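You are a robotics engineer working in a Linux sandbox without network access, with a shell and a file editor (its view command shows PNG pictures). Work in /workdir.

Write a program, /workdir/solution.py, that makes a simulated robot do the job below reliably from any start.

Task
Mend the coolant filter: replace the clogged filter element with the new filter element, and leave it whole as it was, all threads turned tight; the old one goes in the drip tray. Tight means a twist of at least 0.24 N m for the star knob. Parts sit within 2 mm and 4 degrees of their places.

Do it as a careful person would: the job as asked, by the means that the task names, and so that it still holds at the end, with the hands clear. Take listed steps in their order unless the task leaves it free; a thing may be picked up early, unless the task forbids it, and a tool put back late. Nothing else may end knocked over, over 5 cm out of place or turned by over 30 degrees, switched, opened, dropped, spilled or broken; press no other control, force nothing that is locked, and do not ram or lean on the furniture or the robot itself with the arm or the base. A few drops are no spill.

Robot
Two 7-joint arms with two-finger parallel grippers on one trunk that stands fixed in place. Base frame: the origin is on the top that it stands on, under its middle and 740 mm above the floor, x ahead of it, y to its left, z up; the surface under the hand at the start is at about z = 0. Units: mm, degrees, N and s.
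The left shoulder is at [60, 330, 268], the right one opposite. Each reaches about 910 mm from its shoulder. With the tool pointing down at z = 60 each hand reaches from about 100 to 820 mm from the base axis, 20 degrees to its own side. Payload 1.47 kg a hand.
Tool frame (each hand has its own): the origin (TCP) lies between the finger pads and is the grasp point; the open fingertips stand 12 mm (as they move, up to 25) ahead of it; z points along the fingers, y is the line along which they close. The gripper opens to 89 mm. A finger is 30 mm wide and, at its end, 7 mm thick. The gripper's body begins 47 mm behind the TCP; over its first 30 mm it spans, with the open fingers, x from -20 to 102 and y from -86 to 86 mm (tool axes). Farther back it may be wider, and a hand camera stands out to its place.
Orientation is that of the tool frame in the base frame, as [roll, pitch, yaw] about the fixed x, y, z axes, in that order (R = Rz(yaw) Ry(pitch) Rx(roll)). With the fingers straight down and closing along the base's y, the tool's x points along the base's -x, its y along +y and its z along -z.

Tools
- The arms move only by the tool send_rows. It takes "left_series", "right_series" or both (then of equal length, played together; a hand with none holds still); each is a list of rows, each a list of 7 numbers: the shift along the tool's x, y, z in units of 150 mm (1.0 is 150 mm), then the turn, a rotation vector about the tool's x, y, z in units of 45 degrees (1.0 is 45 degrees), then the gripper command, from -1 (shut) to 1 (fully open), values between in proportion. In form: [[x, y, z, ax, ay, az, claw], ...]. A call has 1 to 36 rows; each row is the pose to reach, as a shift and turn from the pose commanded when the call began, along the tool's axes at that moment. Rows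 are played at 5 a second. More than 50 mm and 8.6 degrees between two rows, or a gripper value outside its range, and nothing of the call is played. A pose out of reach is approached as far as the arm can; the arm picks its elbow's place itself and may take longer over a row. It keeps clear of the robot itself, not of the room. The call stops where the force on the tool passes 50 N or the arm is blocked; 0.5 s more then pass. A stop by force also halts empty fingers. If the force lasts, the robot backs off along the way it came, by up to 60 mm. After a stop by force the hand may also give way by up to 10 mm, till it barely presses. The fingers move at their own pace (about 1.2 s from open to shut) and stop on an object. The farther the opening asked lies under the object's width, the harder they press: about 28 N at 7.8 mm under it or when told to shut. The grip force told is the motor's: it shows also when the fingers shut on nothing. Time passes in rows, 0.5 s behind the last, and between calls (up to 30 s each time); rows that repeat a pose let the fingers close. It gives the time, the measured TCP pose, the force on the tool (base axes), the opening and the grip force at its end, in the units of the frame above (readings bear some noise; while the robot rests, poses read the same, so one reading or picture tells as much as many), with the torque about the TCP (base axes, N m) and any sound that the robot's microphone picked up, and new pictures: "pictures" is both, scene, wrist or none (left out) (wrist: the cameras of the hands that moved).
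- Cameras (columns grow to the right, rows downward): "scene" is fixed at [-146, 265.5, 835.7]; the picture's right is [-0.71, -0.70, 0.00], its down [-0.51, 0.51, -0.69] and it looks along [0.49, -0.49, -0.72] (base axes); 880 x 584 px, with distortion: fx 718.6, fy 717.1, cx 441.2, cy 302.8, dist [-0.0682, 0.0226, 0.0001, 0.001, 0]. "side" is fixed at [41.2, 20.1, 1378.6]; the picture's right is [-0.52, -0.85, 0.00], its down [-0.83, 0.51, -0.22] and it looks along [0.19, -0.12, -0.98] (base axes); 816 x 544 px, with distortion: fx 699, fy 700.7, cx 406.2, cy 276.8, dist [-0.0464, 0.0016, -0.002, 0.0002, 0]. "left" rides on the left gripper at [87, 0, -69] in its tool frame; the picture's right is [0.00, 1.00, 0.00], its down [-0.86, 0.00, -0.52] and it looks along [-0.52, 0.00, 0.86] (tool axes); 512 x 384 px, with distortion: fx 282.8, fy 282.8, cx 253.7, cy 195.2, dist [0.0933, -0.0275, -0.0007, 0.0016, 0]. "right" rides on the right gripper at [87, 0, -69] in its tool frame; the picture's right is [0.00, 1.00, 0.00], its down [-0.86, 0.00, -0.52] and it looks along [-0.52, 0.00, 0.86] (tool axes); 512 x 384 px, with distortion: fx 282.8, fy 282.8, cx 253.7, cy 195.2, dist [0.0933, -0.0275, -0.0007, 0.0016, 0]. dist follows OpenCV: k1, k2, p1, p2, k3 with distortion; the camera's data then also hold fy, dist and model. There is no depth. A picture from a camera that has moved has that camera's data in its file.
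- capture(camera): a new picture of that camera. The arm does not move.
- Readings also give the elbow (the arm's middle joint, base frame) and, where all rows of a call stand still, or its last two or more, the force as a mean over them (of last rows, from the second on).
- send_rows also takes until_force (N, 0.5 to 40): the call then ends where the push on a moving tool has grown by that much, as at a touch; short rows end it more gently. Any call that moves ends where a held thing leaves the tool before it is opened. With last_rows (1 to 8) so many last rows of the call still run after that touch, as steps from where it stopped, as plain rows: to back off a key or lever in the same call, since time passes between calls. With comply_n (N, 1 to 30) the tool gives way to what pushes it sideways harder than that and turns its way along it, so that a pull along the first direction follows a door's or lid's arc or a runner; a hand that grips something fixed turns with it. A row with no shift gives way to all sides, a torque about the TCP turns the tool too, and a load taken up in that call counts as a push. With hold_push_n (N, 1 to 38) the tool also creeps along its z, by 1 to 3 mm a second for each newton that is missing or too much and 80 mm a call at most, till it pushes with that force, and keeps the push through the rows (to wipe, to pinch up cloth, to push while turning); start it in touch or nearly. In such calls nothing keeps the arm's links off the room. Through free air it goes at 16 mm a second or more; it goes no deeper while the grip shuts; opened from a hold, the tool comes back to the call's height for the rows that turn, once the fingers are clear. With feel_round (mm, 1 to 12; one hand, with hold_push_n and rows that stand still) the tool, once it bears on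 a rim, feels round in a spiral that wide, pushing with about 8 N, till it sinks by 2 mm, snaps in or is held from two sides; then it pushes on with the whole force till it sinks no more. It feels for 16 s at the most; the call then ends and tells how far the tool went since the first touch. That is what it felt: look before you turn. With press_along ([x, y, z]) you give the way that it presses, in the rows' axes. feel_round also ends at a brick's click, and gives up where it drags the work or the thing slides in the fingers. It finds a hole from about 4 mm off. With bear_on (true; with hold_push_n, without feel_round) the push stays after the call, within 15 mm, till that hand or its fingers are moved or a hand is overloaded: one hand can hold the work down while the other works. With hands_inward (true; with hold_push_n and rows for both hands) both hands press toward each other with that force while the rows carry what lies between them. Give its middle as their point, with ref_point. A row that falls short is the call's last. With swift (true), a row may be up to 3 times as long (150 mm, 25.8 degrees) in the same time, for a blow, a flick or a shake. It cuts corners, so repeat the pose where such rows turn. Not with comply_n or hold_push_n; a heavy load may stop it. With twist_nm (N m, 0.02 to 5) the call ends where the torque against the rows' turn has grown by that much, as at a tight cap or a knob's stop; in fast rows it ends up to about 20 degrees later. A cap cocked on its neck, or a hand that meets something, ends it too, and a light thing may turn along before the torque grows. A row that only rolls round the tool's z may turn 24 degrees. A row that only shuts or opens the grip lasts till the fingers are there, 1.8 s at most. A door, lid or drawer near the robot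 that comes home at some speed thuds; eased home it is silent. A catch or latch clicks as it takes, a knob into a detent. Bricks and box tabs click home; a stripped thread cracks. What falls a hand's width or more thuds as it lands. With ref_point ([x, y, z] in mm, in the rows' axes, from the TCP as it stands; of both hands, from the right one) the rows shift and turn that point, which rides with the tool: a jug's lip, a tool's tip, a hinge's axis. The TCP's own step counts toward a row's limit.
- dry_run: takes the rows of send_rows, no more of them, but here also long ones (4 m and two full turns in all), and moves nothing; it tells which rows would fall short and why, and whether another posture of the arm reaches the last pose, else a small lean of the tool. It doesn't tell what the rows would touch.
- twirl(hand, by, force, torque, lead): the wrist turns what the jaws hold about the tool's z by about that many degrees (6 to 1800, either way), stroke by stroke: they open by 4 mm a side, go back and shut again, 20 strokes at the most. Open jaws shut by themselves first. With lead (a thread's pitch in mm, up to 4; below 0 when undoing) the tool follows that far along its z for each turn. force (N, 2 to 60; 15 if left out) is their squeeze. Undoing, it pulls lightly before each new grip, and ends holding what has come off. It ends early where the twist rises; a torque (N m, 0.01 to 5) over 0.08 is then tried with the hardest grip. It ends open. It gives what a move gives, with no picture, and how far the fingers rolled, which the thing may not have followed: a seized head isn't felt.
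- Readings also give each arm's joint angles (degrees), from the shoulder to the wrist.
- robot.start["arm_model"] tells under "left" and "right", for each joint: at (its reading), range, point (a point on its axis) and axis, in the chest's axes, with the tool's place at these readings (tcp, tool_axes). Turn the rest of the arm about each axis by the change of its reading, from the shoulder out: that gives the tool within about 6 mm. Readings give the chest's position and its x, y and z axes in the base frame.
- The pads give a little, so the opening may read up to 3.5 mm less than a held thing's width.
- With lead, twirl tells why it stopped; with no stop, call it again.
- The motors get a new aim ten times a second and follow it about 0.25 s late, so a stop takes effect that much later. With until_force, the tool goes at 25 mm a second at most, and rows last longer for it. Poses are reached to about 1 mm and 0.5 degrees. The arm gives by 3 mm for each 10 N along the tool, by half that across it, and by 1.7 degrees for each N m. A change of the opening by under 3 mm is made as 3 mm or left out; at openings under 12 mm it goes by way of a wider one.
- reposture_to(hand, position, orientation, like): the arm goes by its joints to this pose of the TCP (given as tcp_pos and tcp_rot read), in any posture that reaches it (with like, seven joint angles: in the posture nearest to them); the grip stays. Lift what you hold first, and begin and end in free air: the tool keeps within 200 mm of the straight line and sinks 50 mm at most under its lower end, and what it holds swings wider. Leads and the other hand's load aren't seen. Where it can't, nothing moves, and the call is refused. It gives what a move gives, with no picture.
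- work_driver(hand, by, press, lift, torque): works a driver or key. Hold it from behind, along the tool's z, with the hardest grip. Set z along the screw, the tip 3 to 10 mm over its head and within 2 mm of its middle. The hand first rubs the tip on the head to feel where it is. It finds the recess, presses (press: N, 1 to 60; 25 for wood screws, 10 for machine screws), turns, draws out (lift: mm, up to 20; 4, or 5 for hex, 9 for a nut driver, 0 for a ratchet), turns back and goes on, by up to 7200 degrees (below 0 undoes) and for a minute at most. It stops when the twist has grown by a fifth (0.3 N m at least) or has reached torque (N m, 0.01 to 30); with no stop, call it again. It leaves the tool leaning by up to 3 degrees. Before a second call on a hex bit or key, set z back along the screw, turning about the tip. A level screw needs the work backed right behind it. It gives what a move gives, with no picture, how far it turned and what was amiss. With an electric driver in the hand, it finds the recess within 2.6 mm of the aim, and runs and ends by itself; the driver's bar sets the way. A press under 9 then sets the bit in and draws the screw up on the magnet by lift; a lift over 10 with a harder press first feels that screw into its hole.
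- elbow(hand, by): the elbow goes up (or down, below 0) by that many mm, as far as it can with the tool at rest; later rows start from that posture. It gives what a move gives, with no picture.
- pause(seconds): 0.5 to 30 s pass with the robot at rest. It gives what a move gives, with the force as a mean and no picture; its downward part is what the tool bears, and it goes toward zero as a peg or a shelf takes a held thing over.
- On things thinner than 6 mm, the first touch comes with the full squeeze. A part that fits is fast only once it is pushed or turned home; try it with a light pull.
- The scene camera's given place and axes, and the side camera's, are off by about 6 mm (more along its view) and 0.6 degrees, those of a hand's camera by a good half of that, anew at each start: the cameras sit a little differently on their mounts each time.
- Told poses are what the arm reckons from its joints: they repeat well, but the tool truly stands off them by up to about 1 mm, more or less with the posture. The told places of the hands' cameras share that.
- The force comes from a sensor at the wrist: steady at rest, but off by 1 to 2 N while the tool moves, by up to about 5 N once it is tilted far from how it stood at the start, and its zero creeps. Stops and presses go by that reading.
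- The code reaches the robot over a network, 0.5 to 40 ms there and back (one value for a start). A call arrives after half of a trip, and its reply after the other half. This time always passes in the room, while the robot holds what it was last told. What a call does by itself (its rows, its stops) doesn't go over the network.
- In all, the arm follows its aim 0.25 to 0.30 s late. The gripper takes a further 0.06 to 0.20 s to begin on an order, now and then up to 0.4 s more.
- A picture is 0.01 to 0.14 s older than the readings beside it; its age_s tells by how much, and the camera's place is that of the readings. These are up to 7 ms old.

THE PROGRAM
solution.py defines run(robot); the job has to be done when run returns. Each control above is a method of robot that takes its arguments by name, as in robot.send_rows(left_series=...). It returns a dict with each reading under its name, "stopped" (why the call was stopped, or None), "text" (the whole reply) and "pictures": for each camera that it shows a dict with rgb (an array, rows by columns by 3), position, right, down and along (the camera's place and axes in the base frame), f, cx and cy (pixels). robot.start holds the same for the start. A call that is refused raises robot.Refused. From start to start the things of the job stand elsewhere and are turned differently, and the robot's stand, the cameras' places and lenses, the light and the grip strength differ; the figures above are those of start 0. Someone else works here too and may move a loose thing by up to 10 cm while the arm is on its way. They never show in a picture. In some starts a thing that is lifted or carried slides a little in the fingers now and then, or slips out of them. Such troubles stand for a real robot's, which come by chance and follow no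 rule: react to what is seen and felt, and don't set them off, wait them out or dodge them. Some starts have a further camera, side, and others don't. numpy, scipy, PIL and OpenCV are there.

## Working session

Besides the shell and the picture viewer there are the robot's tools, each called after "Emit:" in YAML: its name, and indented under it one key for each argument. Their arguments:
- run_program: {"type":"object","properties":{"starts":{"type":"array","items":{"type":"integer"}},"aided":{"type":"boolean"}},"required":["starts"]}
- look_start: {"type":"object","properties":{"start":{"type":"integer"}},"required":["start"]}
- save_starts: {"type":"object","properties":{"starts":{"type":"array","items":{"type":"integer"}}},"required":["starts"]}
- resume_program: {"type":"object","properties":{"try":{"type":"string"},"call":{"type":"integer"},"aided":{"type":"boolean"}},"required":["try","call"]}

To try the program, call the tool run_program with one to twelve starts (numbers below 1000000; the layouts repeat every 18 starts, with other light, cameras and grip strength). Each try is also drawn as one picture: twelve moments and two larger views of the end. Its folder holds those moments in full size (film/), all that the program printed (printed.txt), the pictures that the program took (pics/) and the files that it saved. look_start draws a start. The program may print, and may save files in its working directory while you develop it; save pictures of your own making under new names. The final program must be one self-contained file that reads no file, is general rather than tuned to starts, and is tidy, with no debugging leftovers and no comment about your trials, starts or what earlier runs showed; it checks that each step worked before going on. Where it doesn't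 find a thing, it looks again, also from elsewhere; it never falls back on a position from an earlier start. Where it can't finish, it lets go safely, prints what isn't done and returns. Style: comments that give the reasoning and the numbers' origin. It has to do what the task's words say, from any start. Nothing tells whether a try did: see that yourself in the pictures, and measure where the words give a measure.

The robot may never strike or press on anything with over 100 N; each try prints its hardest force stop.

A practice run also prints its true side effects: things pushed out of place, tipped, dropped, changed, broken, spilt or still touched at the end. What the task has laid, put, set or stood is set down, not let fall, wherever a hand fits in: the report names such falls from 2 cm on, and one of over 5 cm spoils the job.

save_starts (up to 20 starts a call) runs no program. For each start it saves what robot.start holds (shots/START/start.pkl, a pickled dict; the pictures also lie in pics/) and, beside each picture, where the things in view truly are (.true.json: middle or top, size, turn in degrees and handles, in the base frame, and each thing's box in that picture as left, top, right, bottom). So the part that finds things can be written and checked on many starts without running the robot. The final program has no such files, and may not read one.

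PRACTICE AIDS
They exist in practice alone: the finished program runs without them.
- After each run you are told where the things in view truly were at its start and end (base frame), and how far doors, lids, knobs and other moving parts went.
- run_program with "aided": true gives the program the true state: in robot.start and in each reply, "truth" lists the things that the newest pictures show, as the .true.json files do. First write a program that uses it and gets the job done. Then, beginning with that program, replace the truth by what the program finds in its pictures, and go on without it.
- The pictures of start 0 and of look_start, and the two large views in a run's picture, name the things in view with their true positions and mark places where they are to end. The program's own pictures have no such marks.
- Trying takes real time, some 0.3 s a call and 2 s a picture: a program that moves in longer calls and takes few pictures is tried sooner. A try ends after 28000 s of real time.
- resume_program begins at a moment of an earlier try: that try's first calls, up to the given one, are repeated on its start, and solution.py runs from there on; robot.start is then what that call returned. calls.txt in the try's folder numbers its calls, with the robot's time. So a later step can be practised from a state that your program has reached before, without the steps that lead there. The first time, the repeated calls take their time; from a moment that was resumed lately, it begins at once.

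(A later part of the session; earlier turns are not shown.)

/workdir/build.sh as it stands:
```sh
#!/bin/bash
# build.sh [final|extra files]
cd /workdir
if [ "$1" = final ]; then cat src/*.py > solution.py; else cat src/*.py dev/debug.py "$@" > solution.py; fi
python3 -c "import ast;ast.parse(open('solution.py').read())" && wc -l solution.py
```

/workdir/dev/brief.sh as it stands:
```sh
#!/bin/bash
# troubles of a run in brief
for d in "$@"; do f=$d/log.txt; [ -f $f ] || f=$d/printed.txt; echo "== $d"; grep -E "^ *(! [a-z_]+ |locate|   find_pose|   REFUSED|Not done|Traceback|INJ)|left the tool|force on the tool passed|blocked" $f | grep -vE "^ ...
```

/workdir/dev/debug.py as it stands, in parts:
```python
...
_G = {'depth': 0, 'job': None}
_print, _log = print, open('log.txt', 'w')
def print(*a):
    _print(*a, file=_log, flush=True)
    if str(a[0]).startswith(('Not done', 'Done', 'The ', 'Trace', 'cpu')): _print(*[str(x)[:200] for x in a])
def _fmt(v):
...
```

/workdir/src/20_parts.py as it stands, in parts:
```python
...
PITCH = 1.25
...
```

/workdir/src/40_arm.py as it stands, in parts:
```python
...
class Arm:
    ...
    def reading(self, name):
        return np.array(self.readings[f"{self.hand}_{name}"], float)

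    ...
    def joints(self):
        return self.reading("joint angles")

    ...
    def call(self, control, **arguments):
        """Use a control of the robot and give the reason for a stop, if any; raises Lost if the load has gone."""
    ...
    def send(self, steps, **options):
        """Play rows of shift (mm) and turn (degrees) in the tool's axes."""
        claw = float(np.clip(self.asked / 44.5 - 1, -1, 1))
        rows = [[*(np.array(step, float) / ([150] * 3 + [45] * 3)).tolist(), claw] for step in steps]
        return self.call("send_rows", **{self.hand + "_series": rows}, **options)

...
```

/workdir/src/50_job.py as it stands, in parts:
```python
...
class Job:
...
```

```bash
cd /workdir && N=60 W=170 dev/brief.sh runs/021_start{103,104} | grep -v find_pose
```

```text
== runs/021_start103
! screw_on Lost the knob did not run down its thread
   REFUSED reposture_to it found no way there; nothing moved
   REFUSED reposture_to it found no way there; nothing moved
   REFUSED reposture_to it found no way there; nothing moved
   REFUSED reposture_to it found no way there; nothing moved
! locate Trouble the star knob is nowhere to be seen
   REFUSED reposture_to it found no way there; nothing moved
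! locate Trouble the star knob is nowhere to be seen
   REFUSED reposture_to it found no way there; nothing moved
   REFUSED reposture_to it found no way there; nothing moved
   REFUSED reposture_to it found no way there; nothing moved
! locate Trouble the star knob is nowhere to be seen
locate KNOB = None P(149.4 -27.2 6.7 y65 t50.2) mid [153.  -19.6  13.6] az 65 TRUE star knob[152, -19, 14]/-55/51
 ! reach_for NoRoom the hand has no room
 ! reach_for NoRoom the hand has no room
 ! reach_for NoRoom the hand has no room
 ! reach_for NoRoom the hand has no room
Not done: screwing the star knob tight and all that follows it, because the hand has no room.
== runs/021_start104
! park Lost the star knob may not stand as it should
locate KNOB = None P(290.8 -61.5 0.0 y0 t0.0) mid [290.8 -61.5  10.9] az 0 TRUE star knob[290, -60, 11]/-90/0
 ! bring_over Lost the star knob slipped out
! screw_on Lost the star knob slipped out
locate KNOB = None P(223.4 54.6 21.7 y75 t0.0) mid [223.4  54.6  10.8] az 75 TRUE star knob[222, 56, 11]/36/180
! park Lost the star knob may not stand as it should
locate KNOB = None P(313.3 -63.9 0.0 y0 t0.0) mid [313.3 -63.9  10.9] az 0 TRUE star knob[309, -60, 17]/-121/90
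locate KNOB = None P(306.4 -66.3 6.1 y-2 t49.8) mid [314.7 -66.6  13.1] az -2 TRUE star knob[314, -63, 17]/-120/90
! park Lost the star knob may not stand as it should
locate KNOB = None P(205.1 -34.1 5.6 y81 t49.9) mid [206.4 -25.9  12.6] az 81 TRUE star knob[207, -23, 14]/87/51
 ! bring_over Lost the star knob slipped out
! park Lost the star knob slipped out
   REFUSED reposture_to it found no way there; nothing moved
locate KNOB = None P(110.1 -128.3 21.5 y-69 t0.0) mid [ 110.1 -128.3   10.6] az -69 TRUE star knob[109, -126, 11]/-66/180
! park Lost the star knob may not stand as it should
locate KNOB = None P(212.3 -26.4 16.8 y-27 t89.9) mid [202.6 -21.4  16.7] az 153 TRUE star knob[201, -19, 17]/60/90
  #410 send_rows t1098 P(227.2 -38.9 60.4 y-61 t69.7) op 40.9 F [0.  0.4 0.1] stopped in row 14 (right hand): the arm was blocked ['the right wrist leant on something, up
  #411 send_rows t1100 P(230.2 -32.9 53.1 y-64 t68.5) op 40.9 F [-0.2  0.4  0. ] stopped in row 12 (right hand): the arm was blocked (hand on something outside) ['the rig
  #412 send_rows t1102 P(231.6 -30.0 50.4 y-65 t68.0) op 40.9 F [-0.1  0.4  0. ] stopped in row 7 (right hand): the arm was blocked (hand on something outside) ['the righ
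! park Trouble the star knob did not meet the bench
  #416 send_rows t1109 P(226.4 -39.7 61.2 y-61 t69.8) op 40.9 F [0. 0. 0.] stopped in row 14 (right hand): the arm was blocked ['the right wrist leant on something, up to
  #417 send_rows t1112 P(229.0 -34.4 54.4 y-64 t68.7) op 40.9 F [0.  0.5 0.1] stopped in row 11 (right hand): the arm was blocked (hand on something outside) ['the right 
  #418 send_rows t1113 P(229.2 -33.2 52.0 y-65 t68.4) op 40.9 F [0.  0.3 0. ] stopped in row 5 (right hand): the arm was blocked (hand on something outside) ['the right w
! park Trouble the star knob did not meet the bench
  #422 send_rows t1120 P(226.9 -39.0 59.4 y-62 t69.6) op 40.9 F [-0.2  0.5  0. ] stopped in row 15 (right hand): the arm was blocked (hand on something outside) ['the rig
  #423 send_rows t1123 P(230.0 -33.1 52.6 y-64 t68.4) op 40.9 F [-0.2  0.4  0.1] stopped in row 12 (right hand): the arm was blocked (hand on something outside) ['the rig
  #424 send_rows t1124 P(230.8 -31.0 50.7 y-66 t68.0) op 40.9 F [-0.3  0.5  0. ] stopped in row 7 (right hand): the arm was blocked (hand on something outside) ['the righ
! park Trouble the star knob did not meet the bench
  #428 send_rows t1131 P(225.2 -40.5 62.0 y-60 t69.6) op 40.9 F [-0.2  0.7 -0.1] stopped in row 14 (right hand): the arm was blocked ['the right wrist leant on something,
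  #429 send_rows t1133 P(226.1 -39.6 58.8 y-61 t69.3) op 40.9 F [-0.1  0.7  0.1] stopped in row 6 (right hand): the arm was blocked (hand on something outside) ['the righ
  #430 send_rows t1134 P(226.2 -39.2 57.9 y-61 t69.1) op 40.9 F [-0.2  0.5  0.1] stopped in row 5 (right hand): the arm was blocked (hand on something outside) ['the righ
! park Trouble the star knob did not meet the bench
Not done: screwing the star knob tight and all that follows it, because the star knob did not meet the bench.
#431 send_rows t1135 P(226.4 -38.6 56.5 y-62 t68.8) op 40.9 F [-0.1  0.7  0.1] stopped in row 4 (right hand): the arm was blocked (hand on something outside) ['the right 
```

```bash
cd /workdir && grep -n -A42 "^Screwing" runs/021_start103/log.txt | cut -c1-230
```

```text
132:Screwing the star knob tight
133-> pick KNOB call 198
134-   lastlook KNOB match 0.77 shift [-0.  -0.2]
135- reach_for KNOB = None P(298.5 -48.6 0.0 y60 t0.0) q[ 51   5  -1 150   0  25 -10] lean 0
136-> screw_on call 209
137- bring_over ([129.3 140.3 128. ]) (0) (0) 30 = P(129.1 139.8 159.4 y80 t0.2)  q[ 80   3   2 120   0  57   2]
138-  #214 send_rows t526 P(130.3 139.8 159.6 y80 t0.4) op 34.5 F [ 1.5  1.5 -2.6] stopped in row 9 TOUCH  
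139- lower P(129.1 139.8 159.4 y80 t0.2) = 0.20 
140- #215 twirl t547 P(128.5 138.4 159.5 y110 t0.6) op 0.0 F [-0.5  0.6  0.7] the grip shut on nothing ['fingers rolled: 150.0', 'strokes: 2'] [ 70   6  13 122  -2  53 -26]
141-! screw_on Lost the knob did not run down its thread
142-> locate KNOB call 217
143-      MOVED star knob [152.0, -19.0, 14.0] tilt 51 [299. -50.  11.]
144- seen_on_rod ( ) KNOB = False None
145-   find_pose 1 4 views [164.  -25.8] (0.56 P(148.9 -27.0 7.0 y62 t50.0)) 
146-   find_pose 2 0 views [647.6 450.6] (0.00 None) 
147-   REFUSED reposture_to it found no way there; nothing moved
148-   find_pose 3 3 views [168.2 122.3] (0.54 P(164.9 123.3 26.6 y-7 t0.1)) 
149-   find_pose 4 2 views [ 544.7 -509.9] (0.45 P(565.0 -519.5 26.7 y-90 t63.8)) 
150-   REFUSED reposture_to it found no way there; nothing moved
151-   find_pose 5 2 views [ 24.5 -15.3] (0.22 P(30.9 -15.9 7.7 y-3 t50.0)) 
152-   REFUSED reposture_to it found no way there; nothing moved
153-   REFUSED reposture_to it found no way there; nothing moved
154-   find_pose 6 1 views [110.4 274.6] (0.00 None) 
155-   find_pose 7 2 views [ 274.8 -514.7] (0.40 P(260.4 -520.7 22.0 y-133 t0.0)) 
156-   find_pose 8 1 views [ 645.3 -509.9] (0.00 None) 
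157-   find_pose 9 3 views [-98.8 -38.1] (0.46 P(-56.8 -22.8 9.2 y-1 t52.1)) 
158-! locate Trouble the star knob is nowhere to be seen
159-> locate KNOB call 306
160-   find_pose 10 4 views [-220.1 -194.3] (0.27 P(-221.1 -179.8 18.6 y-87 t90.0)) 
161-   find_pose 11 4 views [154.4 -22.3] (0.59 P(149.0 -27.1 6.7 y63 t50.0)) 
162-   find_pose 12 1 views [-44.9 -16.9] (0.00 None) 
163-   find_pose 13 2 views [ 550.  -508.3] (0.43 P(574.8 -525.3 19.8 y-86 t89.9)) 
164-   find_pose 14 3 views [ 24.1 -15.3] (0.33 P(30.9 -36.5 0.3 y52 t0.0)) 
165-   REFUSED reposture_to it found no way there; nothing moved
166-   find_pose 15 2 views [111.4 274.8] (0.40 P(91.6 284.1 27.3 y124 t42.7)) 
167-   find_pose 16 2 views [ 276.8 -514.9] (0.40 P(262.6 -521.5 21.7 y-127 t0.0)) 
168-   find_pose 17 1 views [ 644.2 -512. ] (0.00 None) 
169-   find_pose 18 3 views [-99.6 -38.4] (0.45 P(-57.7 -23.7 8.2 y1 t51.0)) 
170-! locate Trouble the star knob is nowhere to be seen
171-> locate KNOB call 412
172-   REFUSED reposture_to it found no way there; nothing moved
173-   find_pose 19 0 views [ 620.  -225.1] (0.00 None) 
174-   find_pose 20 4 views [154.2 -23. ] (0.58 P(148.8 -27.0 6.9 y61 t50.0)) 
```

```bash
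cd /workdir && grep -n -A16 "^Screwing" runs/021_start108/log.txt | cut -c1-330; grep -n -B12 -A3 "locate HOUSING call" runs/021_start100/log.txt | cut -c1-200;  grep -n -B8 -A3 "locate NEW call" runs/021_start100/log.txt | cut -c1-200
```

```text
144:Screwing the star knob tight
145-> pick KNOB call 217
146-   lastlook KNOB match 0.82 shift [-0.4 -0.2]
147- reach_for KNOB = None P(310.9 -71.0 0.0 y-0 t0.0) q[ 45   4   1 152   0  24 -14] lean -0
148-> screw_on call 228
149- bring_over ([181.4 -10.  128. ]) (0) (0) 30 = P(180.8 -11.0 158.6 y60 t0.1)  q[ 67 -23   2 146   1  57   8]
150-  #233 send_rows t575 P(180.0 -10.1 160.4 y60 t0.9) op 34.4 F [ 1.7 -0.6  0.1] stopped in row 9 (right hand): the force on the tool passed its limit at 50 N (the readings are from after the stop) ['stops so far: 1, the hardest at 50 N'] 
151-  #234 send_rows t576 P(180.0 -10.1 160.4 y60 t0.9) op 34.4 F [ 0.7 -0.2  0.2] stopped in row 3 TOUCH ['stops so far: 1, the hardest at 50 N'] 
152- lower P(180.8 -11.0 158.6 y60 t0.1) = 1.80 
153- #235 twirl t596 P(180.0 -10.2 158.7 y-120 t0.2) op 51.1 F [-0.1 -0.1  0.3]  ['stops so far: 1, the hardest at 50 N', 'fingers rolled: 360.0', 'strokes: 3'] [ 13 -33  54 147  31  58 165]
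154- #236 elbow t597 P(180.0 -9.9 159.0 y-120 t0.2) op 51.1 F [-0.2 -0.2  0.4]  ['stops so far: 1, the hardest at 50 N'] [ 24 -27  44 148  23  54 172]
155- #237 twirl t626 P(179.8 -10.4 157.8 y-121 t0.3) op 51.1 F [0.  0.  0.1]  ['stops so far: 1, the hardest at 50 N', 'fingers rolled: 360.0', 'strokes: 3'] [ 13 -33  54 147  31  58 165]
156- #238 elbow t627 P(179.8 -10.3 157.8 y-121 t0.3) op 51.1 F [ 0.2 -0.1  0.3]  ['stops so far: 1, the hardest at 50 N'] [ 22 -28  46 148  24  55 170]
157- #239 twirl t656 P(179.9 -10.5 155.8 y-121 t0.5) op 51.1 F [0.3 0.  0.3]  ['stops so far: 1, the hardest at 50 N', 'fingers rolled: 360.0', 'strokes: 3'] [ 14 -32  53 147  31  58 165]
158- #240 elbow t657 P(180.0 -10.3 156.0 y-121 t0.5) op 51.1 F [0.2 0.1 0.2]  ['stops so far: 1, the hardest at 50 N'] [ 19 -29  48 148  27  56 169]
159- #241 twirl t686 P(179.6 -10.0 155.4 y-121 t0.6) op 51.1 F [-0.3 -0.4  0.2]  ['stops so far: 1, the hardest at 50 N', 'fingers rolled: 360.0', 'strokes: 3'] [ 13 -33  54 147  32  58 164]
160- #242 elbow t687 P(179.6 -10.0 155.5 y-121 t0.6) op 51.1 F [0.  0.  0.3]  ['stops so far: 1, the hardest at 50 N'] [ 18 -29  50 148  28  56 168]
32-> park call 50
33- bring_over .. .. (-0.00) 45.07 30 = P(439.6 -400.4 27.2 y0 t0.1)  q[ -3   0  -7 146   0  34 -10]
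34-      SEEN drip tray [770.0, -332.0, 15.0] tilt 0 None
35-  #55 send_rows t266 P(440.4 -399.6 26.8 y-0 t0.1) op 22.0 F [-0.2 -0.1  0.5] stopped in row 10 TOUCH  
36- lower P(439.6 -400.4 27.2 y0 t0.1) = -0.42 
37- let_go = P(440.8 -399.2 -0.4 y-20 t0.1) 
38-Taking the filter housing off
39-> pick HOUSING call 57
40-      SEEN sealing collar [440.0, -400.0, 5.0] tilt 0 None
41-   lastlook HOUSING match 0.90 shift [0.1 0. ]
42- reach_for HOUSING = None P(348.2 -231.4 30.0 y0 t0.0) q[ 18 -21   1 160   0  41  -2] lean -1
43-! pick Lost the filter housing slipped out
44:> locate HOUSING call 66
45- seen_on_rod ( ) HOUSING = True P(348.2 -231.4 30.0 y0 t0.0)
46-locate HOUSING = None P(348.2 -231.4 30.0 y0 t0.0) mid [ 348.2 -231.4   71. ] az 0 TRUE housing[347, -233, 71]/-44/0
47-> pick HOUSING call 71
77- lower P(767.9 -321.9 63.8 y80 t0.2) = 2.90 
78- let_go = P(768.0 -321.8 6.9 y60 t0.1) 
79-      SEEN clogged filter element [768.0, -323.0, 32.0] tilt 0 None
80-Fitting the new element
81-> pick NEW call 131
82-   lastlook NEW match 0.60 shift [-0.5 -0. ]
83- reach_for NEW = None P(524.2 -255.3 0.0 y0 t0.0) q[ 12  15  -3 128   1  36   8] lean -0
84-! pick Lost the new element slipped out
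85:> locate NEW call 143
86-   find_pose 2 4 views [ 519.3 -259.1] (0.86 P(525.3 -257.7 -1.0 y25 t0.2)) 
87-locate NEW = None P(525.2 -257.7 0.0 y0 t0.0) mid [ 525.2 -257.7   28. ] az 0 TRUE new eleme[523, -259, 28]/143/0
88-> pick NEW call 154
```

```bash
cd /workdir && ls runs/021_start103/film; sed -n 208,218p runs/021_start103/calls.txt; for d in runs/02[01]_*; do f=$d/log.txt; [ -f $f ] || f=$d/printed.txt; echo "$d $(grep -m1 '^calibrate' $f | cut -c17-45) $(grep -A4 '^> screw_on' $f | grep -E '#.*send_rows|lower' | sed 's/stopped in row//; s/send_rows//' | cut -c1-90 | tr '\n' ' ' | tr -s ' ')"; done
```

```text
00_0s.png
01_24s.png
02_68s.png
03_202s.png
04_260s.png
05_323s.png
06_422s.png
07_521s.png
08_647s.png
09_799s.png
10_984s.png
11_1155s.png
208 516.7 s send_rows
209 518.0 s send_rows
210 519.7 s reposture_to
211 520.8 s reposture_to
212 522.0 s reposture_to
213 523.3 s send_rows
214 525.7 s send_rows
215 547.3 s twirl
216 548.8 s send_rows
217 549.9 s send_rows
218 550.7 s send_rows
runs/020_start10  P(347.5 -232.8 0.0 y45 t0.0)  #222 t548 P(347.9 -233.0 159.0 y20 t0.4) op 34.3 F [-0.4 -0.6 0.3] 9 TOUCH lower P(347.7 -232.7 159.1 y20 t0.3) = -0.13 
runs/020_start11  P(179.2 -110.8 0.0 y0 t0.0)[  #243 t553 P(179.1 -110.7 156.6 y40 t0.4) op 34.4 F [ 0.3 0.4 -0.2] 11 TOUCH lower P(179.2 -111.2 159.3 y40 t0.2) = -2.73 
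runs/020_start12  P(230.8 38.8 0.0 y0 t0.0)[-2  #257 t633 P(230.3 39.7 160.2 y60 t0.2) op 34.5 F [-1.9 1.4 -1.8] 10 TOUCH #258 t635 P(230.3 39.7 160.2 y60 t0.3) op 34.5 F [-1.8 2.8 -0.4] 4 TOUCH lower P(231.1 38.1 158.5 y60 t0.0) = 1.70 
runs/020_start14  P(81.1 190.9 0.0 y0 t0.0)[0.  #250 t858 P(81.2 188.1 159.2 y-80 t0.1) op 34.4 F [ 0. -3.3 1.4] 10 TOUCH lower P(81.4 190.5 159.0 y-80 t0.1) = 0.17 
runs/020_start15  P(180.1 -8.5 0.0 y-0 t0.0)[0  #208 t495 P(180.9 -9.7 160.6 y60 t0.1) op 34.5 F [ 2. -1.4 -0.1] 10 TOUCH #209 t496 P(180.6 -9.6 159.5 y60 t0.4) op 34.5 F [ 3.3 -2.4 1.1] 4 TOUCH lower P(179.8 -9.1 159.0 y60 t0.0) = 0.48 
runs/020_start17  P(275.4 -233.1 0.0 y45 t0.0)  #407 t847 P(275.7 -233.3 159.9 y20 t0.6) op 34.3 F [1.7 1.3 0.1] 9 TOUCH lower P(275.2 -233.2 158.8 y20 t0.0) = 1.08 
runs/020_start2  P(230.1 140.2 0.0 y-0 t0.0)[  #213 t523 P(230.6 140.1 158.6 y80 t0.2) op 34.4 F [-0.3 -0.4 0.4] 11 TOUCH lower P(230.1 140.1 159.2 y80 t0.1) = -0.62 
runs/020_start4  P(179.2 190.5 0.0 y-0 t0.0)[  #235 t561 P(180.0 189.8 158.8 y60 t0.1) op 34.3 F [ 0.6 -0.6 0.2] 10 TOUCH lower P(179.7 190.2 158.9 y60 t0.2) = -0.11 
runs/020_start5  P(230.2 138.0 0.0 y-0 t0.0)[  #225 t565 P(230.3 139.3 159.2 y80 t0.1) op 34.3 F [ 0.5 0.6 -0.5] 10 TOUCH lower P(230.1 138.4 159.4 y80 t0.2) = -0.25 
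runs/020_start6  P(180.7 -59.6 0.0 y-1 t0.0)[ 
runs/020_start8  P(347.5 -233.7 0.0 y45 t0.0)  #205 t503 P(348.6 -233.0 159.7 y20 t0.4) op 34.6 F [ 0.1 0.5 -0.8] 10 TOUCH lower P(348.1 -233.4 160.0 y20 t0.3) = -0.33 
runs/020_start9  P(179.3 -11.3 0.0 y0 t0.0)[-  #198 t533 P(179.8 -9.9 159.3 y60 t0.1) op 34.3 F [0.6 0.7 0.4] 10 TOUCH lower P(179.2 -10.3 159.5 y60 t0.0) = -0.22 
runs/021_start100  P(348.2 -231.4 0.0 y45 t0.0)  #247 t580 P(348.9 -232.2 159.9 y20 t0.5) op 34.6 F [ 5.1 -0.6 -3.4] 9 TOUCH lower P(347.7 -231.4 159.0 y20 t0.1) = 0.87 
runs/021_start101  P(181.8 -109.0 0.0 y-0 t0.0)  #290 t655 P(180.9 -108.4 159.0 y40 t0.4) op 34.4 F [-1.9 3. -2.4] 10 TOUCH lower P(181.6 -109.6 158.5 y40 t0.2) = 0.50 
runs/021_start102  P(231.0 40.5 0.0 y-0 t0.0)[0  #217 t588 P(230.3 40.7 158.9 y60 t0.2) op 34.3 F [-0.4 0.1 0.3] 10 TOUCH lower P(230.6 40.8 159.0 y60 t0.1) = -0.12 
runs/021_start103  P(129.3 140.3 0.0 y-0 t0.0)[  #214 t526 P(130.3 139.8 159.6 y80 t0.4) op 34.5 F [ 1.5 1.5 -2.6] 9 TOUCH lower P(129.1 139.8 159.4 y80 t0.2) = 0.20 
runs/021_start104  P(79.8 189.2 0.0 y-0 t0.0)[0 
runs/021_start105  P(180.0 -8.9 0.0 y0 t0.0)[3.  #261 t628 P(180.5 -9.3 158.3 y60 t0.1) op 34.4 F [-0.7 -0.1 0.7] 9 TOUCH lower P(179.9 -8.8 158.7 y60 t0.1) = -0.36 
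runs/021_start106  P(181.4 39.9 0.0 y0 t0.0)[-0  #237 t604 P(179.8 40.1 159.0 y80 t0.3) op 34.6 F [-1.4 2.5 -3. ] 9 TOUCH lower P(180.6 39.8 158.5 y80 t0.0) = 0.50 
runs/021_start107  P(274.9 -234.1 0.0 y45 t0.0) 
runs/021_start108  P(181.4 -10.0 0.0 y-0 t0.0)[  #233 t575 P(180.0 -10.1 160.4 y60 t0.9) op 34.4 F [ 1.7 -0.6 0.1] 9 (right hand): the #234 t576 P(180.0 -10.1 160.4 y60 t0.9) op 34.4 F [ 0.7 -0.2 0.2] 3 TOUCH ['stops so lower P(180.8 -11.0 158.6 y60 t0.1) = 1.80 
runs/021_start109  P(231.4 138.1 0.0 y1 t0.0)[-  #210 t551 P(230.4 139.2 159.9 y60 t0.2) op 34.6 F [-2.9 -0.3 0.2] 10 TOUCH lower P(232.0 138.3 159.0 y60 t0.0) = 0.90 
runs/021_start110  P(228.7 140.7 0.0 y0 t0.0)[-  #224 t553 P(230.2 140.7 159.9 y80 t0.1) op 34.3 F [2.7 1.6 0.2] 10 TOUCH lower P(228.4 140.9 159.0 y80 t0.1) = 0.88 
runs/021_start6  P(180.8 -59.5 0.0 y-0 t0.0)[  #202 t495 P(180.0 -59.9 158.9 y40 t0.3) op 34.3 F [-0.2 0.1 0. ] 10 TOUCH lower P(180.4 -60.0 159.1 y40 t0.1) = -0.22 
```

```bash
cd /workdir && cat > dev/x5.py <<'E'

def run(robot):
    job = Job(robot); _G['job'] = job
    arm = job.arm; arm.asked = 0
    def st(tag):
        t=[t for t in arm.readings.get('truth', []) if 'knob' in t['name']]
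        _print(tag, _fmt(arm.tool), arm.opening, arm.reading('wrist_force'), arm.reading('torque').round(2).tolist(), arm.joints.round(), str(arm.readings['stopped'])[:150], [(x['centre'], x['yaw'], x.get('tilt')) for x in t])
    st('start'); _print(robot.start['text'][:900])
    arm.send([np.zeros(6)], pictures='wrist'); st('look')
    for k in range(4):
        arm.call('twirl', hand='right', by=(150 if k else 30), force=20, lead=PITCH, torque=0.3); st('twirl'); _print(arm.readings.get('fingers rolled'), arm.readings.get('strokes'))
        arm.asked = arm.opening
        arm.send([np.zeros(6)], pictures='wrist'); st('look')
E
./build.sh dev/x5.py
```

```text
1492 solution.py
```

Emit:
resume_program:
  try: "021_start103"
  call: 214
  aided: true

```text
start 103: the program ran to its end; ended at 586 s after 9 calls; force stops 0; side effects: none; picture: runs/022_start103/film.png
truly, at the start (base frame, mm): new filter element middle [222.0, 52.0, 28.0], turned 164.0 degrees; filter housing middle [130.0, 140.0, 71.0], turned -90.0 degrees; sealing collar middle [130.0, 140.0, 116.0], turned -90.0 degrees; star knob middle [130.0, 140.0, 132.0], turned -90.0 degrees; tray top [170.0, -114.0, 4.0], turned 116.0 degrees; leaflet middle [502.0, 93.0, 133.0], turned -88.0 degrees; drip tray middle [170.0, -114.0, 15.0], turned 116.0 degrees
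truly, at the end (base frame, mm): new filter element middle [130.0, 140.0, 64.0], turned -175.0 degrees; filter housing middle [130.0, 140.0, 71.0], turned -90.0 degrees; sealing collar middle [130.0, 140.0, 117.0], turned -89.0 degrees; star knob middle [130.0, 140.0, 137.0], turned 169.0 degrees; clogged filter element middle [167.0, -115.0, 32.0], turned -130.0 degrees; tray top [171.0, -114.0, 4.0], turned 116.0 degrees; drip tray middle [171.0, -114.0, 15.0], turned 116.0 degrees; leaflet middle [502.0, 93.0, 133.0], turned -88.0 degrees
t hand): the force on the tool changed by as much as was asked; the commanded pose now lies on the row's line, as far along as t [([130.0, 140.0, 139.0], -70.0, 0)]
time_s: 525.7
left_tcp_pos: [285.9, 199.5, 539.7]
left_tcp_rot: [-180.0, -0.1, -29.9]
left_wrist_force: [-0.5, 0.0, 0.0]
left_torque: [-0.01, -0.09, 0.0]
left_opening: 88.7
left_grasp_force: 0.0
left_joint angles: [30.2, -25.6, -0.1, 87.1, -0.1, 118.4, 0.2]
left_elbow: [-8.1, 370.0, 555.0]
right_tcp_pos: [130.4, 139.9, 159.6]
right_tcp_rot: [-179.9, 0.4, 80.0]
right_wrist_force: [1.5, 1.5, -2.6]
right_torque: [0.03, -0.01, -0.02]
right_opening: 34.5
right_grasp_force: 27.6
right_joint angles: [79.2, 5.8, 2.3, 121.8, -0.1, 52.8, 1.5]
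right_elbow: [73.1, -248.9, 554.0]
right joints allow a turn about the tool's z of: [170.0, -180.0]
chest position: [0.2, -0.1, 267.9]
chest axes: [[1.0, 0.0, 0.0], [0.0, 1.0, 0.0], [0.0, 0.0, 1.0]]
stopped in row 9 (right hand): the force on the tool changed by as much as was asked; the commanded pose now lies on the row's line, as far along as the tool got
look P(129.8 139.9 161.1 y80 t0.4) 34.5 [0.3 0.  0.3] [-0.04, -0.09, -0.01] [ 79.   6.   2. 122.  -0.  53.   2.] None [([130.0, 140.0, 140.0], -70.0, 0)]
twirl P(129.7 139.8 161.4 y50 t0.4) 51.3 [-0.4  0.5  0.2] [-0.08, -0.06, 0.0] [ 80.   6.   2. 122.  -0.  53.  32.] None [([130.0, 140.0, 139.0], -100.0, 0)]
30.0 1
look P(129.8 139.8 161.4 y50 t0.4) 51.3 [-0.4  0.5  0.2] [-0.07, -0.07, 0.0] [ 80.   6.   2. 122.  -0.  53.  32.] None [([130.0, 140.0, 139.0], -100.0, 0)]
twirl P(130.4 139.8 161.1 y20 t0.5) 51.3 [-0.6  0.7  0.5] [-0.11, -0.1, 0.0] [ 74.   6.   7. 122.  -1.  53.  62.] None [([130.0, 140.0, 138.0], 110.0, 0)]
150.0 3
look P(130.4 139.7 161.0 y20 t0.5) 51.3 [-0.6  0.6  0.5] [-0.11, -0.09, 0.0] [ 74.   6.   7. 122.  -1.  53.  62.] None [([130.0, 140.0, 138.0], 110.0, 0)]
twirl P(130.3 139.7 160.6 y-10 t0.6) 51.3 [-0.3  0.7  0.3] [-0.11, -0.04, 0.01] [ 70.   6.  12. 122.  -1.  53.  92.] None [([130.0, 140.0, 138.0], -41.0, 0)]
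150.0 3
look P(130.3 139.7 160.6 y-10 t0.6) 51.3 [-0.3  0.7  0.4] [-0.11, -0.05, 0.01] [ 70.   6.  12. 122.  -1.  53.  92.] None [([130.0, 140.0, 138.0], -41.0, 0)]
twirl P(130.6 139.9 159.8 y-40 t0.7) 51.3 [-0.6  0.5  0.3] [-0.07, -0.1, 0.0] [ 67.   6.  14. 122.  -1.  52. 122.] None [([130.0, 140.0, 137.0], 169.0, 0)]
150.0 2
look P(130.6 139.9 159.9 y-40 t0.7) 51.3 [-0.5  0.5  0.4] [-0.06, -0.09, 0.0] [ 67.   6.  14. 122.  -1.  52. 122.] None [([130.0, 140.0, 137.0], 169.0, 0)]
```

```bash
cd /workdir && cat > dev/x5.py <<'E'

def run(robot):
    job = Job(robot); _G['job'] = job
    arm = job.arm; arm.asked = 0
    def st(tag):
        t=[t for t in arm.readings.get('truth', []) if 'knob' in t['name']]
        _print(tag, 't%.1f'%arm.readings['time_s'], _fmt(arm.tool), arm.opening, arm.reading('wrist_force'), arm.reading('torque').round(2).tolist(), arm.joints.round()[6], str(arm.readings['stopped'])[:30], [(x['centre'], x['yaw'], x.get('tilt')) for x in t])
    arm.call('twirl', hand='right', by=360, force=20, lead=PITCH, torque=0.3); st('twirl'); _print(arm.readings.get('fingers rolled'), arm.readings.get('strokes'))
    arm.asked = arm.opening
    arm.send([np.zeros(6)], pictures='wrist'); st('look')
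E
./build.sh dev/x5.py
```

```text
1489 solution.py
```

Emit:
resume_program:
  try: "021_start103"
  call: 214
  aided: true

```text
start 103: the program ran to its end; ended at 548 s after 2 calls; force stops 0; side effects: none; picture: runs/023_start103/film.png
truly, at the start (base frame, mm): new filter element middle [222.0, 52.0, 28.0], turned 164.0 degrees; filter housing middle [130.0, 140.0, 71.0], turned -90.0 degrees; sealing collar middle [130.0, 140.0, 116.0], turned -90.0 degrees; star knob middle [130.0, 140.0, 132.0], turned -90.0 degrees; tray top [170.0, -114.0, 4.0], turned 116.0 degrees; leaflet middle [502.0, 93.0, 133.0], turned -88.0 degrees; drip tray middle [170.0, -114.0, 15.0], turned 116.0 degrees
truly, at the end (base frame, mm): filter housing middle [130.0, 140.0, 71.0], turned -90.0 degrees; sealing collar middle [130.0, 140.0, 117.0], turned -89.0 degrees; star knob middle [152.0, -19.0, 14.0], turned -55.0 degrees; clogged filter element middle [167.0, -115.0, 32.0], turned -130.0 degrees; tray top [171.0, -114.0, 4.0], turned 116.0 degrees; drip tray middle [171.0, -114.0, 15.0], turned 116.0 degrees; leaflet middle [502.0, 93.0, 133.0], turned -88.0 degrees
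twirl t547.3 P(128.5 138.5 159.4 y110 t0.6) 0.0 [-0.5  0.6  0.7] [-0.09, -0.07, 0.0] -26.0 the grip shut on nothing [([152.0, -19.0, 14.0], -55.0, 51)]
150.0 2
look t548.0 P(128.5 138.5 159.4 y110 t0.6) 0.0 [-0.4  0.5  0.7] [-0.09, -0.06, 0.0] -26.0 None [([152.0, -19.0, 14.0], -55.0, 51)]
```

```bash
cd /workdir && ls runs/023_start103/film; python3 -c "
from PIL import Image
import glob
print(Image.open(sorted(glob.glob('runs/023_start103/film/*'))[0]).size)"
```

```text
00_523s.png
01_523s.png
02_523s.png
03_523s.png
04_523s.png
05_523s.png
06_548s.png
07_548s.png
08_548s.png
09_548s.png
10_548s.png
11_548s.png
(640, 400)
```

View /workdir/runs/023_start103/film.png

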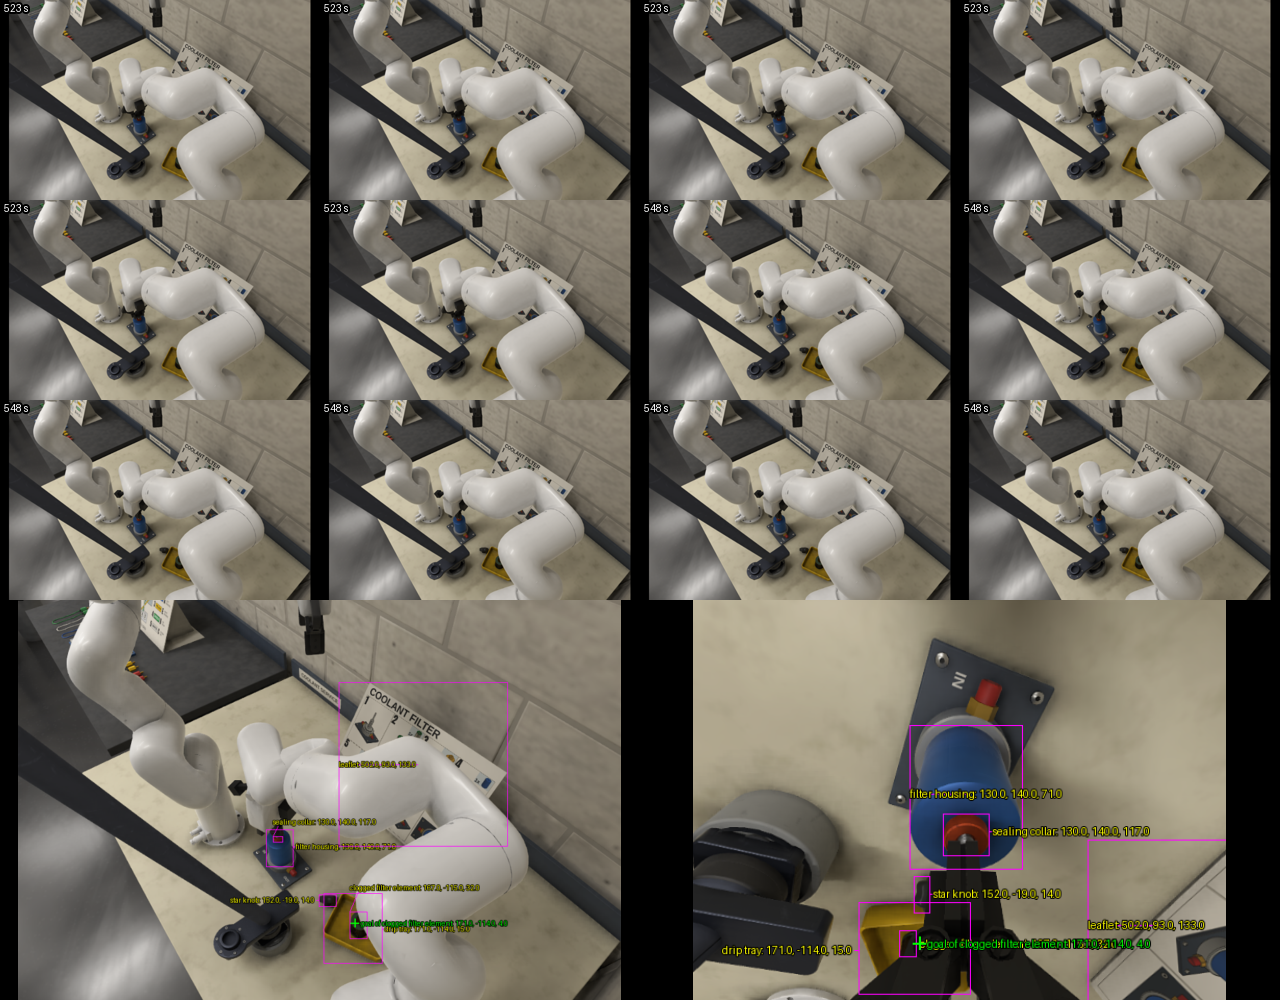

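```bash
cd /workdir && cat > dev/x5.py <<'E'

def run(robot):
    job = Job(robot); _G['job'] = job
    arm = job.arm; arm.asked = 0
    def st(tag):
        t=[t for t in arm.readings.get('truth', []) if 'knob' in t['name']]
        _print(tag, _fmt(arm.tool)[1:], arm.opening, arm.reading('wrist_force'), arm.reading('torque')[2], str(arm.readings['stopped'])[11:18], [(x['centre'][2], x['yaw']) for x in t])
    def pull():
        arm.send([[0,0,-k,0,0,0] for k in (1,2,3,4)], until_force=4); st(' pull')
        arm.send([[0,0,k,0,0,0] for k in (1,2,3,4,5,6,7)], until_force=3); st(' down')
    pull()
    for a in (10,20,40,70):
        n=int(a/20)+1
        arm.send([[0,0,0,0,0,a*k/n] for k in range(1,n+1)]); st('roll%d'%a)
        pull()
E
./build.sh dev/x5.py
```

```text
1494 solution.py
```

Emit:
resume_program:
  try: "021_start103"
  call: 214
  aided: true

```text
start 103: the program ran to its end; ended at 542 s after 14 calls; force stops 0; side effects: cf knob is still touched; picture: runs/024_start103/film.png
truly, at the start (base frame, mm): new filter element middle [222.0, 52.0, 28.0], turned 164.0 degrees; filter housing middle [130.0, 140.0, 71.0], turned -90.0 degrees; sealing collar middle [130.0, 140.0, 116.0], turned -90.0 degrees; star knob middle [130.0, 140.0, 132.0], turned -90.0 degrees; tray top [170.0, -114.0, 4.0], turned 116.0 degrees; leaflet middle [502.0, 93.0, 133.0], turned -88.0 degrees; drip tray middle [170.0, -114.0, 15.0], turned 116.0 degrees
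truly, at the end (base frame, mm): filter housing middle [130.0, 140.0, 71.0], turned -90.0 degrees; sealing collar middle [130.0, 140.0, 117.0], turned -89.0 degrees; star knob middle [130.0, 140.0, 138.0], turned 150.0 degrees; clogged filter element middle [167.0, -115.0, 32.0], turned -130.0 degrees; tray top [171.0, -114.0, 4.0], turned 116.0 degrees; drip tray middle [171.0, -114.0, 15.0], turned 116.0 degrees; leaflet middle [502.0, 93.0, 133.0], turned -88.0 degrees
 pull (129.5 140.2 165.1 y80 t0.4) 34.5 [-0.5  0.3  0.1] -0.01  [(145.0, -70.0)]
 down (130.3 139.8 159.9 y80 t0.5) 34.5 [ 0.9 -0.5  0.8] -0.02 row 7 ( [(139.0, -70.0)]
roll10 (130.3 139.8 159.9 y70 t0.5) 34.5 [ 1.7 -1.8  1.1] 0.02  [(139.0, -80.0)]
 pull (130.4 139.8 159.9 y70 t0.5) 34.5 [0.4 0.  0.2] 0.0 row 4 ( [(139.0, -80.0)]
 down (130.4 139.8 159.9 y70 t0.5) 34.5 [0.  0.  0.4] -0.01 row 3 ( [(139.0, -80.0)]
roll20 (130.3 139.8 159.8 y50 t0.4) 34.5 [ 1.7 -2.   0.5] 0.02  [(139.0, -100.0)]
 pull (130.3 139.8 159.8 y50 t0.4) 34.5 [ 0.6 -0.5  0.3] 0.0 row 3 ( [(139.0, -100.0)]
 down (130.3 139.8 159.8 y50 t0.4) 34.5 [0.1 0.  0.6] 0.0 row 3 ( [(139.0, -100.0)]
roll40 (130.3 139.9 159.6 y10 t0.4) 34.5 [ 1.3 -1.5  0.2] 0.02  [(139.0, -140.0)]
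 pull (130.3 139.9 159.6 y10 t0.4) 34.5 [ 0.1 -0.3  0.2] 0.01 row 3 ( [(139.0, -140.0)]
 down (130.2 139.9 159.6 y10 t0.3) 34.5 [-0.1 -0.1  0.6] -0.01 row 2 ( [(139.0, -140.0)]
roll70 (130.3 140.1 159.4 y-60 t0.3) 34.5 [ 0.2 -0.4  0.8] 0.03  [(138.0, 150.0)]
 pull (130.3 140.1 159.4 y-60 t0.3) 34.5 [ 0.5 -0.9  0.7] -0.01 row 3 ( [(138.0, 150.0)]
 down (130.3 140.1 159.4 y-60 t0.3) 34.5 [-0.6  0.9  0. ] 0.03 row 3 ( [(138.0, 150.0)]
```

```bash
cd /workdir && grep -A12 '^> screw_on' runs/020_start14/printed.txt | cut -c1-200; grep -h -A1 '^> screw_on' runs/02[01]*/{log,printed}.txt 2>/dev/null | grep -o 'q\[.*' | awk '{print $NF}' | tr '\n' ' '; echo; grep -n "leant\|blocked" runs/021_start104/log.txt | head -2 | cut -c1-420; grep -B6 "#410 " runs/021_start104/log.txt | cut -c1-200
```

```text
> screw_on call 244
 bring_over ([ 81.1 190.9 128. ]) (0) (0) 30 = P(81.4 190.5 159.0 y-80 t0.1)  q[ 85  12   3 109   0  59 168]
  #250 send_rows t858 P(81.2 188.1 159.2 y-80 t0.1) op 34.4 F [ 0.  -3.3  1.4] stopped in row 10 TOUCH  
 lower P(81.4 190.5 159.0 y-80 t0.1) = 0.17 
 #251 twirl t920 P(81.7 189.6 160.0 y-20 t0.5) op 51.2 F [ 0.  -0.1  0.2]  ['fingers rolled: 360.0', 'strokes: 7'] [ 71  14  18 112  -6  55 112]
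 #252 twirl t983 P(80.6 190.5 158.8 y-61 t0.4) op 51.2 F [ 0.3 -0.4  0.2]  ['fingers rolled: 281.0', 'strokes: 7'] [ 40  22  53 111 -21  58 163]
 #253 elbow t984 P(80.4 190.4 158.4 y-61 t0.3) op 51.2 F [ 0.3 -0.3  0.5]   [ 56  17  34 111 -12  56 157]
 #254 twirl t1049 P(81.2 189.9 158.5 y-62 t0.4) op 51.6 F [ 0.3 -0.3  0.3]  ['fingers rolled: 241.0', 'strokes: 7'] [ 30  28  65 110 -30  60 170]
 #255 elbow t1050 P(81.3 189.9 158.8 y-62 t0.5) op 51.6 F [ 0.2 -0.3  0.4]   [ 44  19  47 111 -16  56 161]
 #256 twirl t1107 P(81.1 189.6 158.4 y-62 t0.5) op 51.2 F [ 0.2 -0.3  0.5]  ['fingers rolled: 360.0', 'strokes: 6'] [ 56  16  34 112 -11  55 157]
 #257 twirl t1163 P(81.1 189.2 156.2 y-62 t0.8) op 51.2 F [ 0.2 -0.4  0.5]  ['fingers rolled: 360.0', 'strokes: 6'] [ 62  15  27 113  -9  54 156]
 #258 twirl t1220 P(80.6 190.0 155.5 y-62 t1.3) op 51.2 F [ 0.6 -0.5  0.3]  ['fingers rolled: 360.0', 'strokes: 6'] [ 66  15  24 112  -9  54 156]
 #259 twirl t1241 P(80.4 190.2 155.9 y-36 t1.0) op 52.0 F [ 0.3 -0.6  0.2] the twist at the wrist rose to the torque asked for ['fingers rolled: 9.0', 'strokes: 2'] [ 63  15  27 112 -10  54 131]
-1] 3] 6] 2] -1] -7] 8] 10] -10] -9] -1] 3] 6] 168] 8] 4] -10] 17] -10] -3] 10] 
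201:  #410 send_rows t1098 P(227.2 -38.9 60.4 y-61 t69.7) op 40.9 F [0.  0.4 0.1] stopped in row 14 (right hand): the arm was blocked ['the right wrist leant on something, up to 33 N', 'stops so far: 1'] 
202:  #411 send_rows t1100 P(230.2 -32.9 53.1 y-64 t68.5) op 40.9 F [-0.2  0.4  0. ] stopped in row 12 (right hand): the arm was blocked (hand on something outside) ['the right wrist leant on something, up to 58 N', 'hardest press of base, trunk or arm so far: 58 N', 'stops so far: 2'] 
   find_pose 7 4 views [201.1 -20.3] (0.84 P(212.3 -26.4 16.8 y-27 t89.9)) 
locate KNOB = None P(212.3 -26.4 16.8 y-27 t89.9) mid [202.6 -21.4  16.7] az 153 TRUE star knob[201, -19, 17]/60/90
> pick KNOB call 395
 reach_for KNOB = None P(212.3 -26.4 16.8 y-27 t89.9) q[ 72   7   3 146 -30  40 -38] lean 20
> park call 405
 bring_over .. .. (0.00) 93.97 30 = P(224.7 -39.9 23.2 y-60 t70.0)  q[ 85  30   0 114 -33 101 160]
  #410 send_rows t1098 P(227.2 -38.9 60.4 y-61 t69.7) op 40.9 F [0.  0.4 0.1] stopped in row 14 (right hand): the arm was blocked ['the right wrist leant on something, up to 33 N', 'stops so far: 1'] 
```

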